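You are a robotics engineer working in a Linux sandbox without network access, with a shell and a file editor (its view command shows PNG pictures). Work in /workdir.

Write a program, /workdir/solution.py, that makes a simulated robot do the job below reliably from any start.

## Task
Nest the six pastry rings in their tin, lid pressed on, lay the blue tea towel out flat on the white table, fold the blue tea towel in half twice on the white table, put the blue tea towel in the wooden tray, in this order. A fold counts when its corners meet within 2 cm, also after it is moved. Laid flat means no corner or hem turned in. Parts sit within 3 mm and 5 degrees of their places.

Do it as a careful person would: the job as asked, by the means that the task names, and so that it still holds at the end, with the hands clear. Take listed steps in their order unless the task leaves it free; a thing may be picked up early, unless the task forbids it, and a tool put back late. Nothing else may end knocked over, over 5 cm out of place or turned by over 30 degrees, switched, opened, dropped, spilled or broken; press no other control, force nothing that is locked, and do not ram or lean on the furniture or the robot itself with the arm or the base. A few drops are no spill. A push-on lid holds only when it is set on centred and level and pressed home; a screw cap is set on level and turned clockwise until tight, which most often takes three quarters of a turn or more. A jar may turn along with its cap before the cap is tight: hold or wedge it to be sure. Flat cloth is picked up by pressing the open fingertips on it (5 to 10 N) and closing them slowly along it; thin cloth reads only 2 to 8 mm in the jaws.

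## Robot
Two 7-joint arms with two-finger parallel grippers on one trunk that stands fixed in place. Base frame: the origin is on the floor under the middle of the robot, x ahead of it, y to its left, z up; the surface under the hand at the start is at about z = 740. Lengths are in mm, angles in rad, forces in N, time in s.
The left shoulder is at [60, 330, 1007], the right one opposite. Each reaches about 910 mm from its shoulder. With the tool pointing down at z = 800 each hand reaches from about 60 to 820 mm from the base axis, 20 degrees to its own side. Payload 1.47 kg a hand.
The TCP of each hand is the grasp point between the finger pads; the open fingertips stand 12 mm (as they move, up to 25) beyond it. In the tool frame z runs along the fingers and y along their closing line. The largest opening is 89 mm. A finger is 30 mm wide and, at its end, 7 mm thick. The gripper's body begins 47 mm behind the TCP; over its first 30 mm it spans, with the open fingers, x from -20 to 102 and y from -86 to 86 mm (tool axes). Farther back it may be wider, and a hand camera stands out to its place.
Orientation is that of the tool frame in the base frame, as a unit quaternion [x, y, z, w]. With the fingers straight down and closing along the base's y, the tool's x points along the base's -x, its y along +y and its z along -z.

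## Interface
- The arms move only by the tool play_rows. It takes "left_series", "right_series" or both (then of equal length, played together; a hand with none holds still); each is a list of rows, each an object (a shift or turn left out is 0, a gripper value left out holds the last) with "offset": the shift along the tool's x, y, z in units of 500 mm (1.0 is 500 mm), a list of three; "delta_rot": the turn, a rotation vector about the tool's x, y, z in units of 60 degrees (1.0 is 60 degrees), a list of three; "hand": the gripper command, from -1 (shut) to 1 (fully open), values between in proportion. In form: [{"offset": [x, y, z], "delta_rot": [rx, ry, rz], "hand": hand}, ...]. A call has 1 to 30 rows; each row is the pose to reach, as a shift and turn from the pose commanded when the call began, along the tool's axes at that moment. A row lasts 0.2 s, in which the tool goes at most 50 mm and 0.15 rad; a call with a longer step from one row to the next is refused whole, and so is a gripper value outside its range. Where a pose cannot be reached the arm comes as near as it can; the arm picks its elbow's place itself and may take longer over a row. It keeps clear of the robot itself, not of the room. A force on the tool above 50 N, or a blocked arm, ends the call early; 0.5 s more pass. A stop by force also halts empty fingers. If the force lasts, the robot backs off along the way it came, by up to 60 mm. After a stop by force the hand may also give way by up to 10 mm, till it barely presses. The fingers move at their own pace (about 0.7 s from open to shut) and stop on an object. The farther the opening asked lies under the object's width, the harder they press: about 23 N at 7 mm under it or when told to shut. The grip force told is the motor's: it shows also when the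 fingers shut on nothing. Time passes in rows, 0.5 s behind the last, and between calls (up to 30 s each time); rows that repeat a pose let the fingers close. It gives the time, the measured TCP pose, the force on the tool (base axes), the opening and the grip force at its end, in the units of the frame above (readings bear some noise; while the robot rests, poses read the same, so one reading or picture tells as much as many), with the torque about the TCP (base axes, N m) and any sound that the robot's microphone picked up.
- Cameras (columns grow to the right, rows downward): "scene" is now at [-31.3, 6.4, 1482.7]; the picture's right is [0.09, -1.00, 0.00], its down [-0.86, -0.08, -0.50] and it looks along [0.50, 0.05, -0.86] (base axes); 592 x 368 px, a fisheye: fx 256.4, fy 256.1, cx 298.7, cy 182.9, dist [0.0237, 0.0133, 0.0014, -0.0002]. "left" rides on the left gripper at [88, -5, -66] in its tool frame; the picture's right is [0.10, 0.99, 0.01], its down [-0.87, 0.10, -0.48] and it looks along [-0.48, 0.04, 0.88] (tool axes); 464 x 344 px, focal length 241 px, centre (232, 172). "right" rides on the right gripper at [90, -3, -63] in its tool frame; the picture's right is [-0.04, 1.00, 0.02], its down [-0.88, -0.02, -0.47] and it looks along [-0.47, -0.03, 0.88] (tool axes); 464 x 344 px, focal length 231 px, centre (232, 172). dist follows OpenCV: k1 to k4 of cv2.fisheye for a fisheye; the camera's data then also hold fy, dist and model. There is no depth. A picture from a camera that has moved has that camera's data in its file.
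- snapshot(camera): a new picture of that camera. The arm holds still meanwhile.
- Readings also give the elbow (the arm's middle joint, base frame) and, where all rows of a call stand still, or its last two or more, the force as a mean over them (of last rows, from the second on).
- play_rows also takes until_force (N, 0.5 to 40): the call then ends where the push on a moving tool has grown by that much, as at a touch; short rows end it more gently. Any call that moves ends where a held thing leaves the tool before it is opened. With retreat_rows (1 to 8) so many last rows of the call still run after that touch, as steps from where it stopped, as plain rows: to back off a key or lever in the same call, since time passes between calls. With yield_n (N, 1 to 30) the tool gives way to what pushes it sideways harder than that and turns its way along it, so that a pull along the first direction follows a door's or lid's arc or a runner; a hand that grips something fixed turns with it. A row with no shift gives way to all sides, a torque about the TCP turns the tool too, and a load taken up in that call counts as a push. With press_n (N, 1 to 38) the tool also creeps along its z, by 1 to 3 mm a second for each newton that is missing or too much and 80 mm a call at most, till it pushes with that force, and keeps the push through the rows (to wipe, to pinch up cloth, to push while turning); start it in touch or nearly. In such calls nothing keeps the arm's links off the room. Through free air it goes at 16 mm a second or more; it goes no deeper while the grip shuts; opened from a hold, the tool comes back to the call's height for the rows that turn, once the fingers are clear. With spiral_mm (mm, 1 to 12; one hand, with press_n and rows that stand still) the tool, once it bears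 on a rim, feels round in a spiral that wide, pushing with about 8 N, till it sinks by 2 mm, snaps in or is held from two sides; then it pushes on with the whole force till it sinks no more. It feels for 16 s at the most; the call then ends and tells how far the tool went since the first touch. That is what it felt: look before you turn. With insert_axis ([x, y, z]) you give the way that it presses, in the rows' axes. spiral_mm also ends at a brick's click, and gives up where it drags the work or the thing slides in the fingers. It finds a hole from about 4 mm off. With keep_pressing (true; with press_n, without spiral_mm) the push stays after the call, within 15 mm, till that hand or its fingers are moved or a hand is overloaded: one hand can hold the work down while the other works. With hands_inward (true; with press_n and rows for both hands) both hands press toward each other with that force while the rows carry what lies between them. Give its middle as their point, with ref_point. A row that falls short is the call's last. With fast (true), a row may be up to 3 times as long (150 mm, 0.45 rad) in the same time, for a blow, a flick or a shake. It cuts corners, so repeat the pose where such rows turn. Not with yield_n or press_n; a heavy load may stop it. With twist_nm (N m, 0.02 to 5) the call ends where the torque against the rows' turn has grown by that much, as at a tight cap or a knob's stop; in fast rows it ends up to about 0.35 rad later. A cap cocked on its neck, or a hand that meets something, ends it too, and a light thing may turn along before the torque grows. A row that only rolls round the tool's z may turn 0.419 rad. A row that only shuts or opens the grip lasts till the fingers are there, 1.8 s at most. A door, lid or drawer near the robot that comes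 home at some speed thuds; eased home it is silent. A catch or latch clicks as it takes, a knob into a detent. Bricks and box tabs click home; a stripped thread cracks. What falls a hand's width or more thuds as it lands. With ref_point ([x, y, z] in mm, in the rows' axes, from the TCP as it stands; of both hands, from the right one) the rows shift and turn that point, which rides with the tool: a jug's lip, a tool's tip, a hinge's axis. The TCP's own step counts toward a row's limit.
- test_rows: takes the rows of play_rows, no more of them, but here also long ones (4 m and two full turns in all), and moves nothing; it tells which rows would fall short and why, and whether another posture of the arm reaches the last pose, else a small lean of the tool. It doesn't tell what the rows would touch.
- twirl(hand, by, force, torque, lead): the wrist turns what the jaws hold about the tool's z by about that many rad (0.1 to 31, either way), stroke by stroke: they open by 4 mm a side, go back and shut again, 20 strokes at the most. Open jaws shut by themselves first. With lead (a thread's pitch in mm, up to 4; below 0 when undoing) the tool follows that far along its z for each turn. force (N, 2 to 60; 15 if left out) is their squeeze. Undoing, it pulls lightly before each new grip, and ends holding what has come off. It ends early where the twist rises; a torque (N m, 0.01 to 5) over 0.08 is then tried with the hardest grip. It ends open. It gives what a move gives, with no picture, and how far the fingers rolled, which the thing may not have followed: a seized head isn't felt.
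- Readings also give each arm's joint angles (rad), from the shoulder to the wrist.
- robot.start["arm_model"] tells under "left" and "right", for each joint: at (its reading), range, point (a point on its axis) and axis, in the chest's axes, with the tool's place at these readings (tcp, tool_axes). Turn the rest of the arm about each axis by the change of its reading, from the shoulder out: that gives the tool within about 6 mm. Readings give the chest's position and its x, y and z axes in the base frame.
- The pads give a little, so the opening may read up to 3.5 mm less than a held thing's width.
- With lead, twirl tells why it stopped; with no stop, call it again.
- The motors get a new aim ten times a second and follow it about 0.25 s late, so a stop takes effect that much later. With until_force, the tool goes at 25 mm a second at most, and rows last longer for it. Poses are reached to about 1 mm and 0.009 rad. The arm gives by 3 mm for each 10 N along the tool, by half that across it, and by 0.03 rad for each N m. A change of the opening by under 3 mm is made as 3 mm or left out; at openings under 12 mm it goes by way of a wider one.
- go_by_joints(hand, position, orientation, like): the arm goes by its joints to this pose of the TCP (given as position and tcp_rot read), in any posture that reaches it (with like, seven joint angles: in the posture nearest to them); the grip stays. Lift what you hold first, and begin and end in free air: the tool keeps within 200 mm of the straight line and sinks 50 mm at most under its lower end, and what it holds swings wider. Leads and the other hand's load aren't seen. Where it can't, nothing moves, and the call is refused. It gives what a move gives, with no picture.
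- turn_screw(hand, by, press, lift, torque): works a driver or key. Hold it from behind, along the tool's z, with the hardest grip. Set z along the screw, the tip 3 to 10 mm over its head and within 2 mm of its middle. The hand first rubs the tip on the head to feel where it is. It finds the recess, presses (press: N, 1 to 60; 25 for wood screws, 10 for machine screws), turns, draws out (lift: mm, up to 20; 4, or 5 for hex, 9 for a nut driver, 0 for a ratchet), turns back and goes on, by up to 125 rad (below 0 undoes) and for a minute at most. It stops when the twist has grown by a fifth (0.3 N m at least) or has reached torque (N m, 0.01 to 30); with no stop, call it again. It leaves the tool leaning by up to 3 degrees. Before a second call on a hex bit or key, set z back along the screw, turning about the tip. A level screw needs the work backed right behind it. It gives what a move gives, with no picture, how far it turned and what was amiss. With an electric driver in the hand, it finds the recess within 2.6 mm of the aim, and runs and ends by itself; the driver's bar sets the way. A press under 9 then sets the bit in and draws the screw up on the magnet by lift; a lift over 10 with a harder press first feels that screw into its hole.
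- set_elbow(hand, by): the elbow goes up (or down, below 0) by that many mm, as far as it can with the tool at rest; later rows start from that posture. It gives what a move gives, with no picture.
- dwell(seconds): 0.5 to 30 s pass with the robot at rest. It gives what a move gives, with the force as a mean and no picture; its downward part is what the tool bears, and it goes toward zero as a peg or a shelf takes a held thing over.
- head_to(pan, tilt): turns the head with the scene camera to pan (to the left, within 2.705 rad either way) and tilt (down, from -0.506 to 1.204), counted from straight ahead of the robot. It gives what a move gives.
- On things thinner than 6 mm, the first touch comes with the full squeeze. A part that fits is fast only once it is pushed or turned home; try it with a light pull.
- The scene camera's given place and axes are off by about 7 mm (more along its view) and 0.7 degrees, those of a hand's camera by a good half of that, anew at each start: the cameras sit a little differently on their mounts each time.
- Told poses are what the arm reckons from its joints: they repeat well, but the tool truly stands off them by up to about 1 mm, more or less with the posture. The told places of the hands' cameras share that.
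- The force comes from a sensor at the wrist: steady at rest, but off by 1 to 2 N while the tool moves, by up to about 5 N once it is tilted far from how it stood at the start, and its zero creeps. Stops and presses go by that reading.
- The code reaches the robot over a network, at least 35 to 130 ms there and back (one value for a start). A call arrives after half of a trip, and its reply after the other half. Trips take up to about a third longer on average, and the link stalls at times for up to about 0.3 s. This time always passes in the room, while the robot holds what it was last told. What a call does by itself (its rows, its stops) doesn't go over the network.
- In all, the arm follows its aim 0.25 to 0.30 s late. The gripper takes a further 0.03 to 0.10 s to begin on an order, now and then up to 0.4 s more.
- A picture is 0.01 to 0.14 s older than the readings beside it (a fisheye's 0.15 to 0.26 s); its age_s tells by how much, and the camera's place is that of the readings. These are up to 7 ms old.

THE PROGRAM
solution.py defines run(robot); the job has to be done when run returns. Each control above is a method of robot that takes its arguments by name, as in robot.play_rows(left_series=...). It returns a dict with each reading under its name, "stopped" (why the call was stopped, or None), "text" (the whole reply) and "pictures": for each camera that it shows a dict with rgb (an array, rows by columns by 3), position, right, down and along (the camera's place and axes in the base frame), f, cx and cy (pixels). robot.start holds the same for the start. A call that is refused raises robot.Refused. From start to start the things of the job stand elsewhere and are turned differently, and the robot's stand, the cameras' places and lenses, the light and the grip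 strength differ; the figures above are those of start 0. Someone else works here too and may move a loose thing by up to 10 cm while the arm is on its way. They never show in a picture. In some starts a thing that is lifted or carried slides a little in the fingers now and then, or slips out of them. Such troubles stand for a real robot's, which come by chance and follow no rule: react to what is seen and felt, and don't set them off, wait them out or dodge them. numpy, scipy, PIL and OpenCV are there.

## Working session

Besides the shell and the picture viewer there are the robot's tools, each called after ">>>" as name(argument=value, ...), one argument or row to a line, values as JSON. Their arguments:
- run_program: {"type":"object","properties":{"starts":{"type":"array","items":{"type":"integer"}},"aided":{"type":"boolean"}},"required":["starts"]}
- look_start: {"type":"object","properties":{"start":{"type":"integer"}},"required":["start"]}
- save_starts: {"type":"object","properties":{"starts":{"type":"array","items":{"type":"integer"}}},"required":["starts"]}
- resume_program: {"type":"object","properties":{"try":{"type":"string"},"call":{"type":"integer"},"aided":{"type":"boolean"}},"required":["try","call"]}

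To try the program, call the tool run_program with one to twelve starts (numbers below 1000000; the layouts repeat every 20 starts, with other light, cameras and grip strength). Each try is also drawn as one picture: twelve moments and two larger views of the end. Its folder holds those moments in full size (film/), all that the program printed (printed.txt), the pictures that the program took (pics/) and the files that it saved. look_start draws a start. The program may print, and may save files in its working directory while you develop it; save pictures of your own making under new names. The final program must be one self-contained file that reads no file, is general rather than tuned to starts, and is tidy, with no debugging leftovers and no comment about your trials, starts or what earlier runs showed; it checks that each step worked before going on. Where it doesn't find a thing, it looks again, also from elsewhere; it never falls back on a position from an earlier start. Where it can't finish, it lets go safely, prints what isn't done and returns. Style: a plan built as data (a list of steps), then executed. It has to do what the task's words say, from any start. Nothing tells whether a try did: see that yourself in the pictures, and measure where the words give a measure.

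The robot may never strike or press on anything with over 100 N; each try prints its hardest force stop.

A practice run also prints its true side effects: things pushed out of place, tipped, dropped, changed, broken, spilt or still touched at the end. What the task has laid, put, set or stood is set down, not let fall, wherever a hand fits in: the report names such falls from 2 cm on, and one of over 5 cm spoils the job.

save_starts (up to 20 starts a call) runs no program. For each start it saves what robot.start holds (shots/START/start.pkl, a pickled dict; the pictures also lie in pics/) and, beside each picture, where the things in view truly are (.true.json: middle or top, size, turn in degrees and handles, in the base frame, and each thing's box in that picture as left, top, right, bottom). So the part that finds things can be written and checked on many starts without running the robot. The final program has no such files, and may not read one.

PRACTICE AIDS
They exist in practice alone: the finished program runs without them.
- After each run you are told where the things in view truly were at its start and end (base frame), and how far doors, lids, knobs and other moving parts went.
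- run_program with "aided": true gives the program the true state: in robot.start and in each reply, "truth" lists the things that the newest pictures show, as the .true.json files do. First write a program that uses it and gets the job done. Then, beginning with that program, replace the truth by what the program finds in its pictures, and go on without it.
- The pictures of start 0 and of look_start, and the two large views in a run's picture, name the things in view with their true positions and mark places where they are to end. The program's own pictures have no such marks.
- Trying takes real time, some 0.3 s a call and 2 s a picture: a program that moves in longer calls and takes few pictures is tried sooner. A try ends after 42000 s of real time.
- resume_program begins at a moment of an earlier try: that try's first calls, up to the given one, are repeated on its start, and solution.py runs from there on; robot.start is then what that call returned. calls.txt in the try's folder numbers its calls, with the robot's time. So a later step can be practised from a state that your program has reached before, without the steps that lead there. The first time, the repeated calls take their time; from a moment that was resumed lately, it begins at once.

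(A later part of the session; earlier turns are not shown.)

```bash
cd /workdir && cat src/35_arms.py src/40_rig.py src/10_geometry.py && python3 dev/rl.py 110_144 318 335
```

```text
# ---------------------------------------------------------------- what the arms can do

# A hand as balls in tool axes (x, y, z, radius): fingers, body, camera and wrist.
HAND_BALLS = np.array([(0, 0, 10, 24), (0, 0, -20, 34), (0, 42, -70, 36), (0, -42, -70, 36),
                       (0, 0, -115, 52), (0, 0, -170, 50), (0, 0, -240, 62),
                       (95, 0, -76, 32), (62, 0, -115, 22)], float)


def clearance(tool, other):
    """The gap between two hands."""
    first, second = (hand[:3] + HAND_BALLS[:, :3] @ tool_axes(hand).T for hand in (tool, other))
    apart = np.linalg.norm(first[:, None] - second, axis=-1)
    return float((apart - HAND_BALLS[:, 3] - HAND_BALLS[:, 3:]).min())


def wrist_from(hand, tool):
    """Where the tool's wrist is, from this hand's shoulder."""
    return tool[:3] - WRIST_LENGTH * tool_axes(tool)[:, 2] - at(SHOULDER[hand], SHOULDER_Z)


def arm_slack(hand, tool, bend=1):
    """How much farther the arm could stretch, with its wrist bent down (1) or turned over (-1)."""
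    wrist = wrist_from(hand, tool)
    crank = unit(np.cross(tool_axes(tool)[:, 2], [-wrist[1], wrist[0], 0]))
    return ARM_LENGTH - float(np.linalg.norm(wrist - bend * WRIST_CRANK * crank))


def shoulder_room(tool):
    return min(np.linalg.norm(wrist_from(hand, tool)) for hand in HANDS) - LEAST_REACH


def tips_at(xy, z, yaw, lean=(0.0, 0.0), opening=0.0):
    """The pose that puts the middle between the fingertips at a place."""
    tool = pose(xy, z, yaw, lean)
    tool[:3] -= fingertip(opening) * tool_axes(tool)[:, 2]
    return tool


def reaching(hand, xy, z, yaw, lean=(0.0, 0.0), bend=1):
    """Like tips_at, with the fingers leaning outward, or back from the shoulders, as far as it takes to get there."""
    cramped = shoulder_room(tips_at(xy, z, yaw, lean)) < 0
    way = heading(np.pi) if cramped else unit(np.subtract(xy[:2], SHOULDER[hand]))
    tools = [tips_at(xy, z, yaw, lean + extra * way) for extra in np.arange(0, 1.3, 0.025)]
    return max(tools, key=lambda tool: min(shoulder_room(tool) if cramped else arm_slack(hand, tool, bend), 0.0))


def within_wrist(hand, xy, yaw):
    """The nearest yaw that the wrist can take at this place."""
    middle = bearing(np.subtract(xy[:2], SHOULDER[hand])) + SIDE[hand] * np.pi
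    return float(np.clip(yaw, middle - WRIST_RANGE, middle + WRIST_RANGE))


def yaw_choices(hand, xy, yaw, period=np.pi):
    """The yaws that are the same to the jaws and that the wrist can take."""
    yaws = yaw + period * np.arange(-round(12 / period), round(12 / period) + 1)
    return [choice for choice in yaws if within_wrist(hand, xy, choice) == choice]


# ---------------------------------------------------------------- the robot


class Rig:
    """The robot, moved by tool poses in the base frame."""

    def __init__(self, robot):
        self.robot = robot
        self.now = robot.start
        self.mount = {}
        self.white = {}
        self.aim = {}
        for hand in HANDS:
            outward = bearing(self.position(hand)[:2] - SHOULDER[hand])
            wrist = self.now[f"{hand}_joint angles"][-1] + np.pi
            self.aim[hand] = self.measured(hand, outward + SIDE[hand] * wrist)

    def position(self, hand):
        return np.array(self.now[f"{hand}_position"], float)

    def axes(self, hand):
        return Rotation.from_quat(self.now[f"{hand}_tcp_rot"]).as_matrix()

    def opening(self, hand):
        return float(self.now[f"{hand}_gripper_width"])

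    def force(self, hand):
        return np.array(self.now[f"{hand}_contact_force"], float)

    def measured(self, hand, near_yaw=None):
        near_yaw = self.aim[hand][3] if near_yaw is None else near_yaw
        axes = self.axes(hand)
        lean = unit(axes[:2, 2]) * np.arccos(np.clip(-axes[2, 2], -1, 1))
        yaw = bearing(turn([-lean[1], lean[0], 0]) @ -axes[:, 0])
        position = self.position(hand)
        return pose(position, position[2], near_yaw + wrap(yaw - near_yaw), lean)

    def call(self, control, **arguments):
        try:
            reply = getattr(self.robot, control)(**arguments)
        except self.robot.Refused as refusal:
            raise Stuck(f"the robot refused: {refusal}") from refusal
        if "left_position" in reply:
            self.now = reply
        return reply

    def look(self, camera):
        picture = self.call("snapshot", camera=camera)["pictures"][camera]
        view = View(picture, self.mount.get(camera))
        view.white = self.white.get(camera)
        if camera in self.mount:
            view.hide_gripper(self.position(camera), self.axes(camera), self.opening(camera), 1.5)
        return view

    def rows(self, hand, path, opening):
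        """Rows for these poses; the opening is one for all of them, or a run that ends with the last."""
        origin, axes = self.aim[hand][:3], tool_axes(self.aim[hand])
        rows = [{"offset": ((tool[:3] - origin) @ axes / 500).tolist(),
                 "delta_rot": (turn_vector(axes.T @ tool_axes(tool)) * 3 / np.pi).tolist()}
                for tool in path]
        if opening is not None:
            for row, width in zip(rows, np.pad(np.atleast_1d(opening), (len(rows), 0), "edge")[-len(rows):]):
                row["hand"] = float(np.clip(2 * width / OPEN - 1, -1, 1))
        return rows

    def paths(self, goals, step, hold=0):
        """Rows' poses through each hand's waypoints, at most `step` apart and in time with each other."""
        corners = np.array([np.vstack([self.aim[hand], goals[hand]]) for hand in goals])
        legs = []
        for start, end in zip(np.moveaxis(corners, 1, 0), np.moveaxis(corners, 1, 0)[1:]):
            way = np.linalg.norm((end - start).reshape(-1, 2, 3), axis=-1) / [step, 0.12]
            legs.extend(np.linspace(start, end, max(int(np.ceil(way.max() - 1e-6)), 1) + 1)[1:])
        return dict(zip(goals, np.moveaxis(np.array(legs + legs[-1:] * hold), 1, 0)))

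    def move(self, goals, step=45.0, hold=0, opening=None, **options):
        """Take the hands through their waypoints; True unless they were stopped or fell well short."""
        paths, relaxed = self.paths(goals, step, hold), False
        for _ in range(12):
            series = {f"{hand}_series": self.rows(hand, path, opening)[:30] for hand, path in paths.items()}
            reply = self.call("play_rows", **series, **options)
            early = reply["stopped"] or "out of reach" in reply["text"]
            misses = np.max([self.off(hand, path[:30]) for hand, path in paths.items()], axis=0)
            last = misses.argmin() if early else len(misses) - 1
            for hand, path in paths.items():
                self.aim[hand] = path[last].copy()
                self.follow(hand, 0.0 if early else 2.5)
            short = early and misses[last] > 12
            if reply["stopped"] or (short and relaxed):
                break
            if short:
                self.relax(HANDS, 0.0)
                relaxed = True
            rest = {hand: path[last if short else last + 1:] for hand, path in paths.items()}
            if not any(map(len, rest.values())):
                return True
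            paths = self.paths(rest, step)
        return False

    def off(self, hand, tools):
        """How far the hand is from each of these poses; a turn counts as the way of a point 100 mm out."""
        gaps = tools - self.measured(hand)
        return np.linalg.norm(np.hstack([gaps[:, :3], 100 * wrap(gaps[:, 3:])]), axis=1)

    def follow(self, hand, slack):
        """Rows count from the commanded pose: where the tool is not there, count from the tool."""
        measured = self.measured(hand)
        for part, limit in ((slice(0, 3), slack), (slice(3, 6), 0.02)):
            if distance(measured[part], self.aim[hand][part]) > limit:
                self.aim[hand][part] = measured[part]

    def relax(self, hands, drift=60.0):
        """Unwind arms that are free to swing, and raise elbows that have drifted aside."""
        for hand in hands:
            joints, tool = self.now[f"{hand}_joint angles"], self.measured(hand)
            free = self.opening(hand) > OPEN / 2 and tool[2] > ROUGH_TABLE_Z + 100
            if free and (abs(joints[2]) > 0.45 or abs(joints[4]) > 1.0):
                outward = SIDE[hand] * bearing(wrist_from(hand, tool))
                easy = [-outward, -0.4, 0.0, joints[3], 0.0, 1.3, float(SIDE[hand] * tool[3] - outward - np.pi)]
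                with suppress(Stuck):
                    self.call("go_by_joints", hand=hand, position=self.now[f"{hand}_position"],
                              orientation=self.now[f"{hand}_tcp_rot"], like=easy)
                    self.follow(hand, 0.0)
        self.raise_elbows(hands, drift)

    def raise_elbows(self, hands, drift=60.0):
        """Elbows that have sunk to a side get in the way of the trunk and of the other arm."""
        for hand in hands:
            aside = heading(bearing(wrist_from(hand, self.aim[hand])) + np.pi / 2)
            if abs((self.now[f"{hand}_elbow"][:2] - SHOULDER[hand]) @ aside) > drift:
                with suppress(Stuck):
                    self.call("set_elbow", hand=hand, by=200)

    def go(self, hand, *waypoints, **options):
        return self.move({hand: waypoints}, **options)

    def shift(self, hands, xy=(0.0, 0.0), z=0.0, **options):
        return self.move({hand: shifted(self.aim[hand], xy, z) for hand in hands}, **options)

    def grip(self, hands, opening):
        self.shift(hands, opening=opening)


# ---------------------------------------------------------------- geometry


def unit(vector):
    return np.asarray(vector, float) / (np.linalg.norm(vector) + 1e-12)


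def distance(a, b):
    return float(np.linalg.norm(np.subtract(a, b)))


def heading(angle):
    return np.stack([np.cos(angle), np.sin(angle)], axis=-1)


def bearing(vector):
    return float(np.arctan2(vector[1], vector[0]))


def wrap(angle, period=2 * np.pi):
    return (angle + period / 2) % period - period / 2


def at(xy, z):
    """Points of the plane, raised to the height z."""
    xy = np.asarray(xy, float)[..., :2]
    return np.concatenate([xy, np.broadcast_to(z, xy.shape[:-1])[..., None]], axis=-1)


def turn(vector):
    return Rotation.from_rotvec(vector).as_matrix()


def turn_vector(matrix):
    return Rotation.from_matrix(matrix).as_rotvec()


def pose(xy, z, yaw, lean=(0.0, 0.0)):
    """A tool pose: fingers down, the camera behind them looking toward yaw, then swung by lean."""
    return np.array([xy[0], xy[1], z, yaw, lean[0], lean[1]], float)


def tool_axes(tool):
    return turn([tool[5], -tool[4], 0]) @ turn([0, 0, tool[3]]) @ np.diag([-1.0, 1.0, -1.0])


def shifted(tool, xy=(0.0, 0.0), z=0.0):
    return tool + pose(xy, z, 0.0)


def fingertip(opening):
    """How far the fingertips stand beyond the TCP: they swing on links of 55 mm."""
    return float(np.sqrt(55.0 ** 2 - (opening / 2 - 9.0) ** 2) - 30.0)


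class Grid:
    """A patch of a level plane as an array: rows run along x, columns along y."""

    def __init__(self, low, high, cell):
        self.low = np.asarray(low, float)[:2]
        self.cell = cell
        self.shape = tuple(np.round((np.asarray(high)[:2] - self.low) / cell).astype(int) + 1)
        self.xy = self.place(np.moveaxis(np.indices(self.shape), 0, -1))

    @classmethod
    def around(cls, centre, half, cell):
        centre = np.asarray(centre, float)[:2]
        return cls(centre - half, centre + half, cell)

    def place(self, index):
        return self.low + np.asarray(index) * self.cell

    def index(self, xy):
        return (np.asarray(xy)[..., :2] - self.low) / self.cell

    def sample(self, values, xy):
        index = np.moveaxis(np.atleast_2d(self.index(xy)), -1, 0)
        return ndimage.map_coordinates(values.astype(np.float32), index, order=1)


< sheet (., 1) -> (Sheet([[344, -146], [577, -143], [573, 185], [340, 187]] blunt[1, 10, 2, 7] sides[232, 328,
STEP fold the towel in half again call 318 min 27
#319 play 2 l[533,156,936] f[-1,0,0] o88.8 r[532,-111,936] f[0,0,-1] o88.8  
< sheet (., 1, 20) -> (Sheet([[344, -146], [577, -144], [573, 185], [340, 187]] blunt[1, 10, 2, 7] sides[232, 
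  ! clearance 16 slack 210
#322 play 8 l[424,154,776] f[-1,0,0] o39.6 r[423,-114,775] f[0,1,-1] o40.1  
  ! clearance 16 slack 289
#323 play 10 l[399,146,770] f[0,0,4] o39.6 r[400,-120,770] f[1,1,4] o40.1  
  ! clearance 13 slack 305
#324 play 2 l[397,147,828] f[-1,0,0] o39.6 r[396,-122,827] f[0,0,0] o40.1  
< slide (., Frame([459.0, 20.4] 0.0), Frame([432.5, 12.7] 0.0), -35) -> None (39.60, 40.10)
#325 play 5 l[532,156,936] f[-1,0,1] o88.8 r[532,-111,937] f[0,1,-1] o88.8  
< sheet (., 1, 20) -> (Sheet([[319, -153], [552, -154], [549, 179], [316, 180]] blunt[7, 10, 2, 1] sides[232, 
< slide_to_edge (., 1) -> [[319.2, -153.3], [552.2, -154.2], [549.9, 179.5], [316.9, 180.0]] TOWEL [[322, 177,
#328 play 19 l[618,23,917] f[-1,0,0] o88.8 r[328,23,918] f[0,0,-1] o88.8  
#329 play 6 l[551,179,867] f[0,0,0] o88.8 r[318,180,869] f[0,0,0] o88.8  
#330 set_ 0 r[319,180,869] f[0,0,-1] o88.8  
  ! clearance 46 slack -27
#331 play 9 r[325,169,817] f[0,0,0] o88.8 !right row 7: the arm is stretched; short by 4.0 mm and 0.052 rad elbow[168.8, -53.9, 1029.0] 
  ! clearance 73 slack -27
#332 play 3 r[324,168,816] f[0,0,0] o88.8 !right row 1: the arm is stretched; short by 5.0 mm and 0.052 rad elbow[167.0, -53.0, 1021.1] 
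  ! clearance 75 slack -26
#333 play 2 r[322,168,814] f[0,0,0] o88.8 !right row 1: the arm is stretched; short by 13.0 mm and 0.052 rad elbow[166.1, -52.1, 1018.8] 
#334 set_ 0 l[551,179,867] f[0,0,1] o88.8  
#335 set_ 0 r[322,168,815] f[0,0,-1] o88.8  
  ! clearance 75 slack -26
```

```bash
cd /workdir && cat src/00_head.py src/50_bench.py && cat dev/rl.py | head -60 && ls runs | tail -40
```

```text
"""Nest six pastry rings in their tin, close it, then spread, fold and put away a tea towel.

Lengths are in mm, angles in rad and forces in N; places are in the robot's base frame.
"""
from contextlib import suppress
from dataclasses import dataclass
from functools import cached_property, partial
from typing import Callable, Optional

import cv2
import numpy as np
from scipy import ndimage, optimize, signal
from scipy.spatial.distance import cdist
from scipy.spatial.transform import Rotation

HANDS = ("left", "right")
SIDE = {"left": 1, "right": -1}
OTHER = {"left": "right", "right": "left"}
SHOULDER = {hand: np.array([60.0, 330.0 * SIDE[hand]]) for hand in HANDS}
EASY_REACH = 630.0  # from the shoulder, seen from above, with the tool pointing down
FULL_REACH = 690.0
LEAST_REACH = 215.0  # from either shoulder to a wrist
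SHOULDER_Z = 1007.0
ARM_LENGTH = 636.0  # from the shoulder to the wrist's bend, a little short of straight
WRIST_CRANK = 76.0
WRIST_LENGTH = 247.0
WRIST_RANGE = 2.85
OPEN = 89.0
FINGER_WIDTH = 30.0
FINGER_THICKNESS = 7.0
ROUGH_TABLE_Z = 740.0

RING_NAMES = ("largest", "large", "medium", "small", "very small", "smallest")
RING_RADII = (29.5, 25.7, 21.9, 18.1, 14.3, 10.5)
RING_HEIGHT = 30.0
WALL = 1.8
TIN_RADIUS = 34.1
TIN_HEIGHT = 37.0
TIN_FLOOR = 4.0
LID_RADIUS = 37.0
LID_HEIGHT = 9.0
LID_SEAT = 30.0  # the height of the lid's lower edge on the closed tin
KNOB_RADIUS = 11.0
KNOB_TOP = 28.0
TRAY_SIZE = (300.0, 230.0)
TRAY_HEIGHT = 30.0
TRAY_FLOOR = 6.0
TRAY_WALL = 8.0
TOWEL_LENGTH = 470.0
TOWEL_WIDTH = 330.0
TOWEL_ROWS = 12  # of blue squares, each with a pale stripe on one side
STRIPE = 0.3  # the stripe's share of a row


class Stuck(Exception):
    """A step cannot be finished."""


# ---------------------------------------------------------------- getting to know the table

SWEEPS = ((90, 240), (170, 350), (20, 290))  # depths behind the front edge at which the hands look
CLEAR = 115.0  # a TCP this far over the table passes over everything on it
TRUNK_ROOM = 205.0  # a TCP this far ahead passes the trunk


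class Bench:
    """The table and where things stand on it."""

    def __init__(self, robot):
        self.rig = Rig(robot)
        self.z = ROUGH_TABLE_Z
        self.grid = Grid((150, -750), (1050, 750), 5.0)
        self.cloth = np.zeros(self.grid.shape, bool)
        self.table = self.tray = self.tin = None
        self.parts = []

    def travel(self, goals, **options):
        """Go to these poses over the things on the table."""
        ways = {}
        for hand, goal in goals.items():
            ways[hand] = np.array([self.rig.aim[hand], goal, goal])
            ways[hand][:2, [0, 2]] = np.maximum(ways[hand][:2, [0, 2]], (TRUNK_ROOM, self.z + CLEAR))
        if not self.rig.move(ways, **options):
            raise Stuck("an arm did not get to its place")

    def park(self, *hands):
        goals = {hand: pose((250, 480 * SIDE[hand]), 1080, SIDE[hand] * np.pi / 2) for hand in hands}
        if any(distance(self.rig.aim[hand][:3], goals[hand][:3]) > 20 for hand in hands):
            self.travel(goals, opening=OPEN)
            self.rig.relax(hands)

    def sweep(self, depths):
        """Pictures from both hands as they pass along the table."""
        views = {hand: [] for hand in HANDS}
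        for depth, way in zip(depths, (1, -1)):
            for middle in (155, 5, -145)[::way]:
                self.rig.move({hand: reaching(hand, self.table.place((depth, middle + 175 * SIDE[hand])),
                                              self.z + 175, SIDE[hand] * np.pi / 2) for hand in HANDS}, hold=1)
                for hand in HANDS:
                    views[hand].append(self.rig.look(hand))
        return views

    def calibrate(self):
        """Find how the hand cameras sit, from their own fingers against the table."""
        fits = {hand: [] for hand in HANDS}
        for depth, middle in ((90, 155), (90, 5), (180, 80), (240, -60)):
            self.travel({hand: pose(self.table.place((depth, middle + 175 * SIDE[hand])), self.z + 200,
                                    SIDE[hand] * np.pi / 2) for hand in HANDS}, opening=OPEN)
            for hand in HANDS:
                view = self.rig.look(hand)
                fits[hand].append(fit_mount(view, self.rig.position(hand), self.rig.axes(hand), self.rig.opening(hand)))
                self.rig.mount[hand] = max(fits[hand], key=lambda fit: fit[1])[0]
            if all(max(share for _, share in fits[hand]) > 0.9 for hand in HANDS):
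                break

    def note(self, views):
        """Take stock of the parts and of the cloths in a sweep's pictures."""
        parts, votes = [], np.zeros(self.grid.shape)
        for view in views["left"] + views["right"]:
            below = view.position[:2] + 110 * unit(view.axes[2, :2])
            parts += spot_parts(view, Grid.around(below, 230, 1.0), self.z)
            red, blue = view.tints()
            dyed, seen = view.sample(at(self.grid.xy, self.z + 20), np.maximum(blue, 0) - red)
            votes += np.where(dyed > 0.22, 1.0, -1.0) * seen
        self.parts = [part for part in distinct(parts) if self.table.local(part.centre)[0] > -20]
        self.cloth = ndimage.binary_opening(ndimage.binary_closing(votes > 0, iterations=3), iterations=2)
        self.cloth &= self.table.local(self.grid.xy)[..., 0] > 30

    def off_tray(self, xy):
        return (np.abs(self.tray.local(xy)) - np.divide(TRAY_SIZE, 2)).max(axis=-1)

    def room(self, xy, without=None):
        """How far places lie from the cloths, the tray and the parts."""
        xy = np.asarray(xy)
        gaps = [self.grid.sample(ndimage.distance_transform_edt(~self.cloth) * self.grid.cell, xy), self.off_tray(xy)]
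        gaps += [np.linalg.norm(xy - part.centre, axis=-1) - part.radius for part in self.parts if part is not without]
        return np.min(gaps, axis=0)

    def bare_spot(self, near):
        """A free place on the table that both hands reach."""
        xy = self.grid.xy.reshape(-1, 2)
        stretch = np.max([np.linalg.norm(xy - SHOULDER[hand], axis=1) for hand in HANDS], axis=0)
        room = np.minimum(self.room(xy), self.table.local(xy)[:, 0] - 10)
        effort = 0.05 * np.linalg.norm(xy - near, axis=1) + np.maximum(stretch - EASY_REACH + 20, 0)
        return xy[np.argmax(np.minimum(room, 70) - effort)]

    def touch_table(self):
        rig, spot = self.rig, self.bare_spot(self.table.place((150, 0)))
        self.park("right")
        self.travel({"left": tips_at(spot, self.z + 30, np.pi / 2)}, opening=0)
        for rise, step in ((0, 2.5), (4, 1.0)):
            rig.shift(["left"], z=rise)
            if rig.go("left", tips_at(spot, self.z - 25, np.pi / 2), step=step, until_force=3):
                raise Stuck("the table was not felt")
        felt = rig.position("left")[2] - fingertip(0)
        if abs(felt - self.z) > 18:
            raise Stuck("something lay where the table was to be felt")
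        self.z = felt

    def find_tray(self):
        """Find the tray, roughly from the head and then closely from the right hand; gives the close picture."""
        guesses = [Frame(self.table.place((depth, side)), self.table.yaw + yaw) for depth in range(140, 540, 20)
                   for side in range(-800, 200, 20) for yaw in np.arange(-0.3, 1.9, 0.15)]
        self.park(*HANDS)
        return self.look_at_tray(find_tray(self.rig.look("scene"), self.z, guesses)[0])

    def look_at_tray(self, expected):
        stand = expected.place((0, 70))
        yaw = within_wrist("right", stand, expected.yaw - np.pi / 2)
        self.travel({"right": reaching("right", stand, self.z + 230, yaw)}, hold=1, opening=OPEN)
        view = self.rig.look("right")
        guesses = [Frame(origin, expected.yaw) for origin in Grid.around(expected.origin, 25, 25).xy.reshape(-1, 2)]
        tray, score = find_tray(view, self.z, guesses)
        if score < 0.4:
            raise Stuck("the tray was not found")
        self.tray = tray
        return view

    def explore(self):
        self.rig.call("head_to", pan=0.0, tilt=0.9)
        self.park(*HANDS)
        self.table = find_front_edge([self.rig.look("scene")], self.z)
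        self.find_tray()
        self.calibrate()
        views = self.sweep(SWEEPS[0])
        self.rig.white = {hand: np.median([table_white(view) for view in views[hand]], axis=0) for hand in HANDS}
        self.note(views)
        self.touch_table()
        self.table = find_front_edge(views["left"] + views["right"], self.z)
        self.note(views)


# compact log: rl.py run_start from to   (or: reach = list all reach events)
import sys,re
def entries(d):
    t=open('runs/%s_start%s/log.txt'%tuple(d.split('_'))).read()
    return re.split(r'\n(?=  #|< |STUCK|STEP|TOWEL|STATE|  !)',t)
def short(e):
    if not e.startswith('  #'): return e[:int(W)]
    head=re.match(r'  (#\d+ \w+ \d+)',e).group(1); why=re.search(r'(\w+) hand out of reach[^(]*\((row[^;]*; short by [^)]*)\)',e); el=re.search(r'REACH \w*: (\[.*?\])',e)
    hs=' '.join('%s%s f%s o%s'%(h,[round(float(x)) for x in p.split(',')],[round(float(x)) for x in f.split(',')],o) for h,p,f,o in re.findall(r"\('(\w)', \[(.*?)\], \[(.*?)\], ([\d.]+)\)",e))
    return ' '.join([head,hs.replace(', ',','),('!%s %s elbow%s'%(why.group(1),why.group(2),el.group(1)) if why else ''),'LEFT' if 'left the tool' in e else ''])
W=110
if sys.argv[1]=='reach':
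    for d in sys.argv[2:]:
        d=d.replace('runs/','').replace('start',''); E=entries(d); last=-9
        for i,e in enumerate(E):
            if 'short by' in e:
                if i-last>6: print(d,next((x.split()[1] for x in E[i:] if x.startswith('< ') or x.startswith('STUCK')),''),short(e).replace('(1 is at the shoulder)','').replace('the arm would meet',''))
                last=i
else:
    n=0
    for e in entries(sys.argv[1]):
        m=re.match(r'  #(\d+)',e); n=int(m.group(1)) if m else n
        if int(sys.argv[2])<=n<=int(sys.argv[3]) and ' snap ' not in e[:20] and not e.startswith('< fit'): print(short(e))
102_start122
102_start123
102_start124
102_start125
102_start126
102_start127
102_start128
102_start129
103_start66
104_start66
105_start66
106_start66
107_start101
107_start108
107_start115
108_start130
108_start131
108_start132
108_start133
108_start134
108_start135
108_start136
108_start137
108_start138
108_start140
108_start141
108_start148
109_start141
110_start139
110_start142
110_start143
110_start144
110_start145
110_start146
110_start147
110_start149
110_start151
110_start154
110_start155
110_start161
```

```bash
cd /workdir && python3 t36.py runs/110_* 2>/dev/null || python3 dev/t36.py runs/110_*; python3 dev/t37.py runs/110_* 2>/dev/null || python3 t37.py runs/110_*
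```

```text
110_start139 95 call #389 gaps 12 17 27 grip 4.10, 4.40) [[-111, 80, 8], [-86, 89, 1], [-102, 91, 1], [-108, 86, 6]] ('[236, 162, 231, 167]', '5.5') top 18.0
110_start142 131 call #596 gaps 7 13 7 grip 4.80, 4.40) [[-104, 74, 1], [-107, 72, 7], [-108, 75, 4], [-103, 70, 3]] ('[248, 157, 229, 157]', '8.6') top 29.0
110_start143 92 call #389 gaps 12 15 13 grip 4.40, 4.40) [[-112, 74, 12], [-112, 76, 1], [-109, 81, 1], [-114, 76, 11]] ('[239, 157, 232, 150]', '6.7') top 25.0
110_start145 91 call #389 gaps 14 18 15 grip 4.80, 4.30) [[-118, 70, 10], [-112, 76, 1], [-110, 81, 1], [-116, 72, 9]] ('[244, 144, 230, 161]', '13.4') top 25.0
110_start146 126 call #541 gaps 9 11 11 grip 4.30, 4.30) [[-110, 70, 8], [-109, 79, 2], [-110, 80, 3], [-111, 75, 4]] ('[235, 166, 228, 165]', '5.6') top 16.0
110_start147 104 call #442 gaps 16 27 14 grip 4.40, 6.40) [[-121, 78, 10], [-111, 76, 5], [-112, 77, 1], [-111, 73, 15]] ('[237, 174, 234, 173]', '8.3') top 18.0
110_start151 108 call #394 gaps 14 16 17 grip 4.60, 6.50) [[-108, 74, 13], [-106, 78, 1], [-102, 85, 2], [-112, 78, 6]] ('[236, 163, 232, 174]', '7.1') top 22.0
110_start154 123 call #516 gaps 16 17 12 grip 4.40, 4.40) [[-108, 82, 1], [-115, 75, 9], [-113, 76, 9], [-113, 74, 1]] ('[243, 157, 230, 158]', '7.1') top 23.0
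110_start155 90 call #368 gaps 18 20 16 grip 4.80, 5.20) [[-110, 80, 13], [-108, 74, 1], [-101, 85, 1], [-112, 80, 12]] ('[245, 165, 227, 153]', '4.6') top 24.0
110_start161 111 call #436 gaps 18 15 19 grip 4.40, 4.40) [[-111, 80, 14], [-108, 85, 0], [-104, 93, 2], [-109, 83, 12]] ('[233, 160, 232, 175]', '10.2') top 22.0
110_139:84 #322 skew 7 z[0, 0, 5, 0] | f1 R(-1,-1|2) L(0,-1|4) | slid R(-1,0|2) L(-3,-1|2)#294 | grips 2.7 2.4 | f2 (0,0|5) (1,-2|3) (9,-4|12) (4,-3|9) gap 12
110_142:122 #535 skew 12 z[5, 3, 1, 3] | f1 R(0,-9|4) L(-1,-6|5) | slid R(-7,-10|7) L(-4,-5|4)#506 | grips 2.7 3.2 | f2 (0,0|2) (-3,-1|1) (-1,-1|6) (-7,-2|4) gap 7
110_143:81 #321 skew 2 z[1, 1, 1, 1] | f1 R(-2,3|0) L(1,3|2) | slid R(-2,4|-1) L(1,4|3)#290 | grips 3.0 2.2 | f2 (0,0|2) (8,-5|3) (6,-1|13) (5,-2|12) gap 12
110_145:80 #321 skew -4 z[0, 0, 3, 0] | f1 R(0,4|0) L(-1,4|3) | slid R(-2,6|2) L(-1,5|1)#290 | grips 2.9 3.1 | f2 (0,0|1) (8,-1|1) (8,-3|12) (8,-2|10) gap 14
110_146:115 #470 skew -13 z[1, 4, 1, 11] | f1 R(1,2|3) L(-2,2|1) | slid R(-1,3|6) L(-10,5|5)#438 | grips 3.1 2.4 | f2 (0,0|3) (3,-1|2) (6,3|10) (4,1|5) gap 9
110_147:95 #382 skew 26 z[18, 4, 10, 1] | f1 R(0,-5|5) L(3,-7|7) | slid R(-18,-9|10) L(-3,-7|11)#352 | grips 2.8 2.8 | f2 (0,0|6) (-2,-6|1) (1,2|15) (-3,-7|12) gap 16
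110_151:97 #330 skew 1 z[0, 0, 6, 4] | f1 R(0,-2|2) L(1,3|14) | slid R(-2,0|1) L(-7,3|13)#302 | grips 2.7 2.3 | f2 (0,0|2) (10,-6|1) (4,0|13) (4,-7|7) gap 14
110_154:112 #450 skew 3 z[0, 0, 0, 0] | f1 R(-1,-1|1) L(-1,6|3) | slid R(-2,0|1) L(-1,4|0)#420 | grips 2.7 3.1 | f2 (0,0|3) (9,-7|1) (0,3|10) (3,-3|10) gap 16
110_155:81 #308 skew -1 z[1, 1, 10, 1] | f1 R(0,3|1) L(-1,4|3) | slid R(-1,4|1) L(-3,8|14)#279 | grips 3.7 2.2 | f2 (0,0|1) (14,-7|1) (6,-10|13) (11,-9|12) gap 18
110_161:100 #365 skew 6 z[5, 0, 6, 0] | f1 R(-1,2|2) L(-1,4|3) | slid R(-1,3|1) L(-4,4|8)#336 | grips 10. 2.4 | f2 (0,0|3) (7,-6|0) (7,-5|18) (8,-3|14) gap 18
```

```bash
cd /workdir && python3 dev/cl.py 110_139:320:392 | cut -c1-220
```

```text
110_139
320 press (83,-112|3) (82,-110|4) (86,-114|8) (91,-114|10) g11
321 press (84,-111|1) (83,-110|2) (87,-113|3) (91,-114|4) g9
322 press (83,-112|3) (82,-110|5) (86,-113|9) (91,-114|12) g12
333 slide (-24,-31|-4) (-24,-30|-3) (-22,-33|8) (-18,-35|11) g16
365 clasp (-29,-25|-8) (-31,-24|-8) (-30,-27|4) (-25,-27|9) g18
366 put_awa (-24,-28|-24) (-25,-28|-23) (-34,-31|-4) (-31,-32|3) g27
367 clasp (-25,-28|-23) (-27,-28|-22) (-34,-31|-4) (-31,-32|3) g26
371 clasp (-25,2|23) (-28,-7|19) (-24,-13|47) (-18,-16|50) g33
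372 clasp (-26,-5|18) (-28,-18|32) (-23,-24|40) (-16,-26|43) g33
373 put_awa (-26,7|19) (-30,-7|34) (-24,-12|42) (-18,-15|45) g34
374 put_awa (152,9|232) (149,-1|249) (155,-4|258) (161,-5|261) g33
375 put_awa (241,-83|58) (237,-92|76) (242,-95|85) (249,-96|88) g33
376 put_awa (222,-84|35) (218,-94|52) (223,-97|61) (230,-98|64) g33
377 put_awa (223,-90|35) (223,-105|47) (232,-102|62) (239,-105|63) g35
378 put_awa (209,-100|7) (207,-114|7) (212,-122|11) (219,-124|13) g27
382 press (210,-100|7) (208,-115|7) (213,-122|8) (220,-124|9) g26
383 press (209,-100|7) (207,-115|7) (212,-122|12) (218,-125|14) g27
```

```bash
cd /workdir && grep -n "STEP\|STUCK" runs/110_start149/log.txt | cut -c1-200 | tail -30
```

```text
102:STUCK the ring stays off centre
103:STEP nest the largest ring call 71 min 2
139:STEP nest the large ring call 92 min 3
192:STEP nest the medium ring call 124 min 4
213:STEP nest the small ring call 137 min 4
234:STEP nest the very small ring call 150 min 4
264:STEP nest the smallest ring call 168 min 5
285:STEP press the lid on call 181 min 5
305:STEP lay the towel out flat call 195 min 6
560:STEP fold the towel in half call 337 min 22
582:STEP fold the towel in half again call 352 min 24
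635:STUCK the towel's end did not come to lie on the table
654:STUCK the towel does not lie squarely folded
660:STUCK the towel does not lie squarely folded
666:STUCK the towel does not lie flat
667:STEP lay the towel out flat call 400 min 30
833:STUCK the towel's tip did not come up
851:STUCK the towel does not lie flat
852:STEP lay the towel out flat call 481 min 41
989:STUCK the hands do not have the towel by its corners
1005:STUCK the towel does not lie flat
1006:STEP lay the towel out flat call 563 min 51
1105:STUCK the towel's far corners do not lie open
1123:STUCK the towel does not lie flat
1124:STEP lay the towel out flat call 623 min 58
1347:STUCK the towel's far corners do not lie open
1365:STUCK the towel does not lie flat
1366:STEP lay the towel out flat call 755 min 76
1486:STUCK the hands do not have the towel by its corners
1511:STUCK the towel does not lie flat
```

```bash
cd /workdir && cat dev/cl.py; for r in 110_142:560:600 110_143:355:392 110_145:355:392 110_146:505:545 110_147:410:445 110_151:360:396 110_154:485:520 110_155:335:370 110_161:400:440; do python3 dev/cl.py $r | cut -c1-220; done
```

```text
import re,ast,os
exec(open('/workdir/dev/common.py').read())
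def rundir(k): return 'runs/%s_start%s'%tuple(k.split('_')) if not k.startswith('runs') else k
def state(d):
    S=[l for l in open(d+'/log.txt') if l.startswith('STATE')]
    s=ast.literal_eval(S[0].split(' ',2)[2]); tab=Frame(np.array(s['table'][0]),s['table'][1])
    left=tab.local(np.array(s['tin']))[1]-LID_RADIUS; right=tab.local(Frame(np.array(s['tray'][0]),s['tray'][1]).place(rectangle(TRAY_SIZE)))[:,1].max()
    return s,tab,Frame(tab.place((0,max((left+right)/2,left-220))),tab.yaw)
def clog(d):
    """rows: call, tag, corners (NR FR FL NL) in lane coords, top, hands"""
    s,tab,lane=state(d); R=[]; order=[0,1,2,3]
    for l in open(d+'/corners.txt'):
        n,tag,c,top,h=ast.literal_eval(l); c=np.array(c); c=np.c_[lane.local(c),c[:,2]-s['z']]; h=np.array(h); h=np.c_[lane.local(h),h[:,2]-s['z'],h[:,3]]
        if np.sort(cdist(c,c).ravel())[4]>290 and c[:,2].max()<40:
            k=np.argsort(c[:,0]); near=k[:2][np.argsort(c[k[:2],1])]; far=k[2:][np.argsort(c[k[2:],1])]; order=[near[0],far[0],far[1],near[1]]
        R.append((n,tag,c[order],top-s['z'],h))
    return R
f=lambda v:'(%d,%d|%d)'%tuple(np.round(v[:3]))
if __name__=='__main__' and len(sys.argv)>1 and sys.argv[0].endswith('cl.py'):
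    for a in sys.argv[1:]:
        k,n0,n1=a.split(':'); print(k); last=None
        for n,tag,c,top,h in clog(rundir(k)):
            if int(n0)<=n<=int(n1) and (last is None or np.abs(c-last).max()>1.6):
                print(n,tag[:7],*map(f,c),'g%d'%cdist(c,c).max() if cdist(c,c).max()<99 else ''); last=c
110_142
560 slide_t (-18,-78|-10) (-19,-76|-2) (-25,-80|-2) (-21,-78|3) g13
574 clasp (-19,-77|-11) (-21,-74|-3) (-26,-78|-3) (-23,-76|2) g13
578 clasp (-19,-65|30) (-16,-62|32) (-21,-66|39) (-16,-64|39) g9
579 clasp (-14,-69|34) (-12,-67|35) (-15,-73|42) (-10,-72|42) g9
580 put_awa (-15,-57|36) (-13,-56|36) (-17,-61|44) (-11,-59|44) g10
581 put_awa (159,-48|250) (161,-47|250) (157,-51|258) (162,-49|258) g9
582 put_awa (251,-93|75) (253,-92|75) (249,-95|83) (254,-94|83) g9
583 put_awa (231,-96|52) (233,-95|52) (228,-98|60) (234,-97|60) g9
584 put_awa (231,-104|46) (233,-102|45) (229,-105|54) (232,-105|55) g10
585 put_awa (224,-122|7) (227,-122|9) (223,-127|10) (226,-125|14) g7
588 press (224,-122|7) (226,-121|8) (222,-126|10) (226,-125|12) g7
589 press (225,-122|6) (227,-121|7) (224,-126|8) (227,-124|9) g6
590 press (224,-122|7) (227,-121|9) (223,-126|10) (226,-125|13) g7
110_143
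355 slide_t (-20,-8|-4) (-26,-4|-7) (-24,-7|7) (-24,-5|8) g15
366 clasp (-25,-1|-7) (-31,4|-11) (-30,1|1) (-29,2|3) g14
367 put_awa (-24,-7|-6) (-29,-1|-9) (-29,-5|4) (-27,-4|6) g15
370 clasp (-18,9|36) (-26,12|36) (-18,12|46) (-16,13|46) g14
371 clasp (-14,4|36) (-22,5|35) (-13,-2|42) (-11,0|43) g14
372 put_awa (-15,16|38) (-22,17|37) (-14,12|44) (-12,12|45) g13
373 put_awa (160,24|254) (152,25|254) (161,21|262) (163,23|262) g13
374 put_awa (251,-96|80) (243,-95|79) (251,-99|87) (253,-97|87) g12
376 put_awa (231,-98|57) (224,-97|56) (231,-100|64) (233,-99|64) g12
377 put_awa (234,-103|49) (227,-101|50) (236,-103|59) (238,-102|60) g14
378 put_awa (222,-125|7) (217,-122|8) (221,-126|18) (224,-126|18) g12
381 press (221,-125|7) (217,-122|8) (221,-127|15) (224,-126|16) g11
382 press (222,-124|7) (218,-121|7) (221,-128|8) (224,-126|9) g8
383 press (222,-125|7) (217,-122|7) (222,-127|17) (224,-126|18) g13
110_145
355 slide_t (-21,1|-8) (-27,4|-10) (-24,0|6) (-24,-1|8) g18
366 clasp (-25,7|-9) (-33,9|-12) (-29,5|3) (-29,5|5) g17
367 put_awa (-23,0|-8) (-29,3|-11) (-26,-1|5) (-26,-2|7) g18
370 clasp (-19,14|33) (-26,16|35) (-12,18|47) (-12,18|50) g20
371 clasp (-15,10|34) (-22,9|36) (-11,6|42) (-7,4|45) g17
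372 put_awa (-15,23|36) (-23,22|37) (-11,18|43) (-8,16|46) g18
373 put_awa (158,29|251) (151,29|252) (162,27|259) (166,26|262) g17
374 put_awa (249,-97|76) (242,-97|78) (252,-99|84) (256,-99|88) g17
376 put_awa (229,-99|53) (222,-98|55) (232,-100|61) (236,-102|65) g17
377 put_awa (232,-104|46) (225,-102|49) (238,-103|56) (241,-104|60) g19
378 put_awa (221,-124|7) (215,-123|7) (223,-128|16) (226,-130|17) g16
381 press (221,-124|7) (215,-123|7) (223,-128|14) (226,-130|15) g15
382 press (222,-124|6) (216,-123|7) (225,-128|8) (228,-130|9) g13
383 press (222,-124|7) (216,-123|7) (225,-128|15) (227,-130|16) g15
110_146
505 slide_t (-23,10|-5) (-27,9|-5) (-23,11|-1) (-22,12|5) g11
517 clasp (-26,14|-8) (-30,13|-7) (-26,14|-3) (-25,16|2) g10
518 put_awa (-25,12|-7) (-29,11|-7) (-24,12|-3) (-24,13|3) g11
523 clasp (-21,27|35) (-24,27|38) (-20,25|39) (-17,27|41) g7
524 clasp (-16,20|34) (-18,18|37) (-13,17|40) (-10,18|40) g9
525 put_awa (-18,33|37) (-19,31|40) (-14,31|42) (-11,32|43) g9
526 put_awa (161,40|254) (159,40|257) (164,39|260) (168,41|260) g9
527 put_awa (248,-94|79) (247,-95|82) (252,-95|85) (255,-94|85) g9
528 put_awa (229,-96|56) (227,-97|59) (232,-97|62) (236,-95|62) g9
529 put_awa (233,-102|51) (232,-103|55) (235,-105|56) (239,-105|56) g8
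530 put_awa (218,-123|8) (218,-124|10) (222,-126|11) (227,-125|15) g11
533 press (218,-123|7) (217,-124|9) (222,-126|10) (227,-125|13) g10
534 press (219,-123|6) (219,-124|7) (223,-126|8) (229,-124|9) g10
535 press (218,-123|8) (217,-124|9) (222,-126|10) (227,-125|14) g11
110_147
411 put_awa (-14,-111|-13) (-19,-106|4) (-23,-113|8) (-19,-106|14) g27
418 clasp (-16,-109|-14) (-22,-103|3) (-26,-111|7) (-24,-101|13) g29
419 put_awa (-14,-112|-14) (-21,-106|3) (-25,-114|7) (-23,-104|13) g29
422 clasp (-16,-94|32) (-14,-90|36) (-14,-93|48) (-8,-84|45) g17
423 clasp (-13,-99|32) (-10,-99|33) (-13,-107|43) (-8,-100|39) g13
424 put_awa (-13,-88|35) (-11,-87|36) (-12,-96|46) (-9,-90|41) g13
425 put_awa (160,-81|250) (162,-80|251) (161,-86|262) (165,-81|256) g13
426 put_awa (251,-98|76) (253,-99|77) (252,-103|88) (255,-99|82) g13
428 put_awa (231,-101|53) (234,-101|54) (232,-106|65) (236,-101|59) g13
430 put_awa (235,-108|49) (237,-108|49) (237,-113|61) (244,-104|57) g13
431 put_awa (220,-126|7) (221,-125|11) (220,-136|16) (224,-126|21) g14
435 press (220,-126|6) (221,-125|7) (220,-135|8) (223,-126|15) g12
436 press (220,-126|7) (221,-125|11) (220,-135|16) (224,-126|21) g14
110_151
360 slide_t (-18,-43|-3) (-27,-38|-7) (-25,-46|2) (-25,-40|9) g16
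372 clasp (-21,-40|-7) (-30,-34|-11) (-28,-43|-2) (-29,-36|4) g15
373 put_awa (-20,-45|-7) (-29,-39|-11) (-27,-48|-1) (-28,-42|4) g15
376 clasp (-18,-29|32) (-29,-26|31) (-22,-30|42) (-21,-21|45) g17
377 clasp (-16,-36|30) (-26,-33|29) (-22,-42|38) (-18,-38|39) g14
378 put_awa (-17,-21|34) (-27,-20|33) (-22,-28|42) (-19,-24|42) g13
379 put_awa (153,-12|250) (142,-10|248) (146,-15|259) (151,-12|258) g13
380 put_awa (249,-96|76) (239,-94|74) (243,-99|85) (246,-96|84) g13
381 put_awa (227,-96|51) (216,-94|49) (221,-99|60) (225,-97|58) g13
382 put_awa (230,-103|47) (220,-100|48) (227,-107|57) (233,-101|60) g17
383 put_awa (218,-122|6) (210,-120|7) (218,-128|12) (222,-124|18) g16
386 press (218,-122|6) (210,-119|7) (217,-128|6) (220,-125|13) g13
387 press (219,-122|6) (211,-119|7) (216,-129|7) (222,-124|9) g12
388 press (218,-122|6) (210,-119|7) (218,-128|11) (222,-124|18) g17
110_154
485 put_awa (-17,-25|-3) (-25,-18|-8) (-24,-21|7) (-28,-15|6) g17
491 clasp (-21,-19|-6) (-26,-11|-13) (-28,-16|4) (-32,-11|3) g17
492 put_awa (-19,-23|-5) (-25,-16|-12) (-26,-20|4) (-30,-16|4) g16
497 clasp (-15,-8|34) (-25,-4|31) (-19,-3|43) (-23,-1|43) g13
498 clasp (-9,-12|37) (-20,-10|36) (-14,-15|43) (-16,-13|42) g11
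499 put_awa (-11,0|38) (-22,2|37) (-15,-3|44) (-18,-1|44) g11
500 put_awa (164,9|256) (153,10|256) (159,7|262) (158,9|262) g11
501 put_awa (255,-98|81) (244,-96|81) (251,-99|87) (249,-97|87) g11
503 put_awa (236,-100|59) (225,-99|58) (231,-101|64) (229,-100|64) g11
504 put_awa (240,-109|50) (230,-105|53) (239,-108|61) (237,-106|61) g12
505 put_awa (224,-129|7) (216,-123|7) (224,-130|15) (223,-128|16) g13
509 press (224,-129|7) (217,-124|7) (224,-131|8) (222,-128|9) g9
510 press (224,-128|7) (216,-123|7) (223,-130|15) (222,-128|15) g12
110_155
335 slide_t (-15,-99|-1) (-27,-90|-5) (-19,-100|11) (-24,-100|13) g20
346 clasp (-21,-89|-4) (-30,-81|-12) (-26,-92|7) (-30,-92|9) g23
347 put_awa (-18,-96|-4) (-28,-88|-12) (-24,-99|8) (-28,-98|9) g23
350 clasp (-14,-79|33) (-28,-75|28) (-14,-76|47) (-17,-73|52) g26
351 clasp (-12,-84|31) (-26,-80|29) (-17,-91|41) (-17,-90|43) g19
352 put_awa (-12,-71|35) (-26,-67|33) (-17,-80|43) (-17,-78|46) g19
353 put_awa (159,-64|248) (144,-61|244) (154,-71|258) (153,-68|261) g20
354 put_awa (250,-96|72) (235,-92|69) (244,-102|82) (243,-99|85) g19
355 put_awa (229,-98|50) (216,-95|46) (224,-103|60) (224,-101|63) g20
356 put_awa (233,-105|43) (219,-103|41) (230,-102|58) (230,-100|60) g22
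357 put_awa (224,-124|7) (213,-117|7) (218,-127|19) (219,-126|20) g16
360 press (224,-124|7) (213,-117|7) (216,-130|11) (219,-129|12) g13
361 press (225,-124|6) (213,-116|7) (217,-130|7) (220,-128|9) g14
362 press (224,-124|7) (213,-116|7) (218,-128|18) (218,-126|19) g16
110_161
400 put_awa (-22,23|-3) (-30,29|0) (-23,25|10) (-24,23|12) g15
407 clasp (-27,31|-10) (-35,38|-11) (-31,34|5) (-32,31|7) g19
408 put_awa (-26,24|-8) (-36,31|-8) (-29,26|6) (-31,24|8) g17
412 clasp (-21,41|40) (-30,49|42) (-14,56|49) (-14,56|55) g22
413 clasp (-20,41|40) (-30,47|42) (-11,56|50) (-10,56|57) g26
414 clasp (-19,34|36) (-29,36|36) (-19,33|41) (-14,29|45) g18
416 put_awa (-19,48|38) (-29,49|38) (-19,46|43) (-13,43|47) g18
417 put_awa (156,52|254) (146,54|253) (156,52|259) (162,50|264) g19
420 put_awa (244,-94|80) (234,-93|79) (244,-94|85) (250,-97|90) g19
422 put_awa (225,-98|57) (215,-95|55) (226,-97|61) (230,-99|66) g18
424 put_awa (226,-103|52) (219,-97|55) (236,-93|62) (241,-91|68) g26
425 put_awa (214,-123|6) (205,-119|9) (216,-124|17) (219,-126|22) g20
428 press (214,-123|6) (205,-119|8) (215,-125|10) (219,-128|15) g17
429 press (214,-123|6) (206,-119|7) (216,-125|9) (219,-128|9) g15
430 press (214,-123|6) (205,-119|8) (216,-124|18) (219,-127|20) g19
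```

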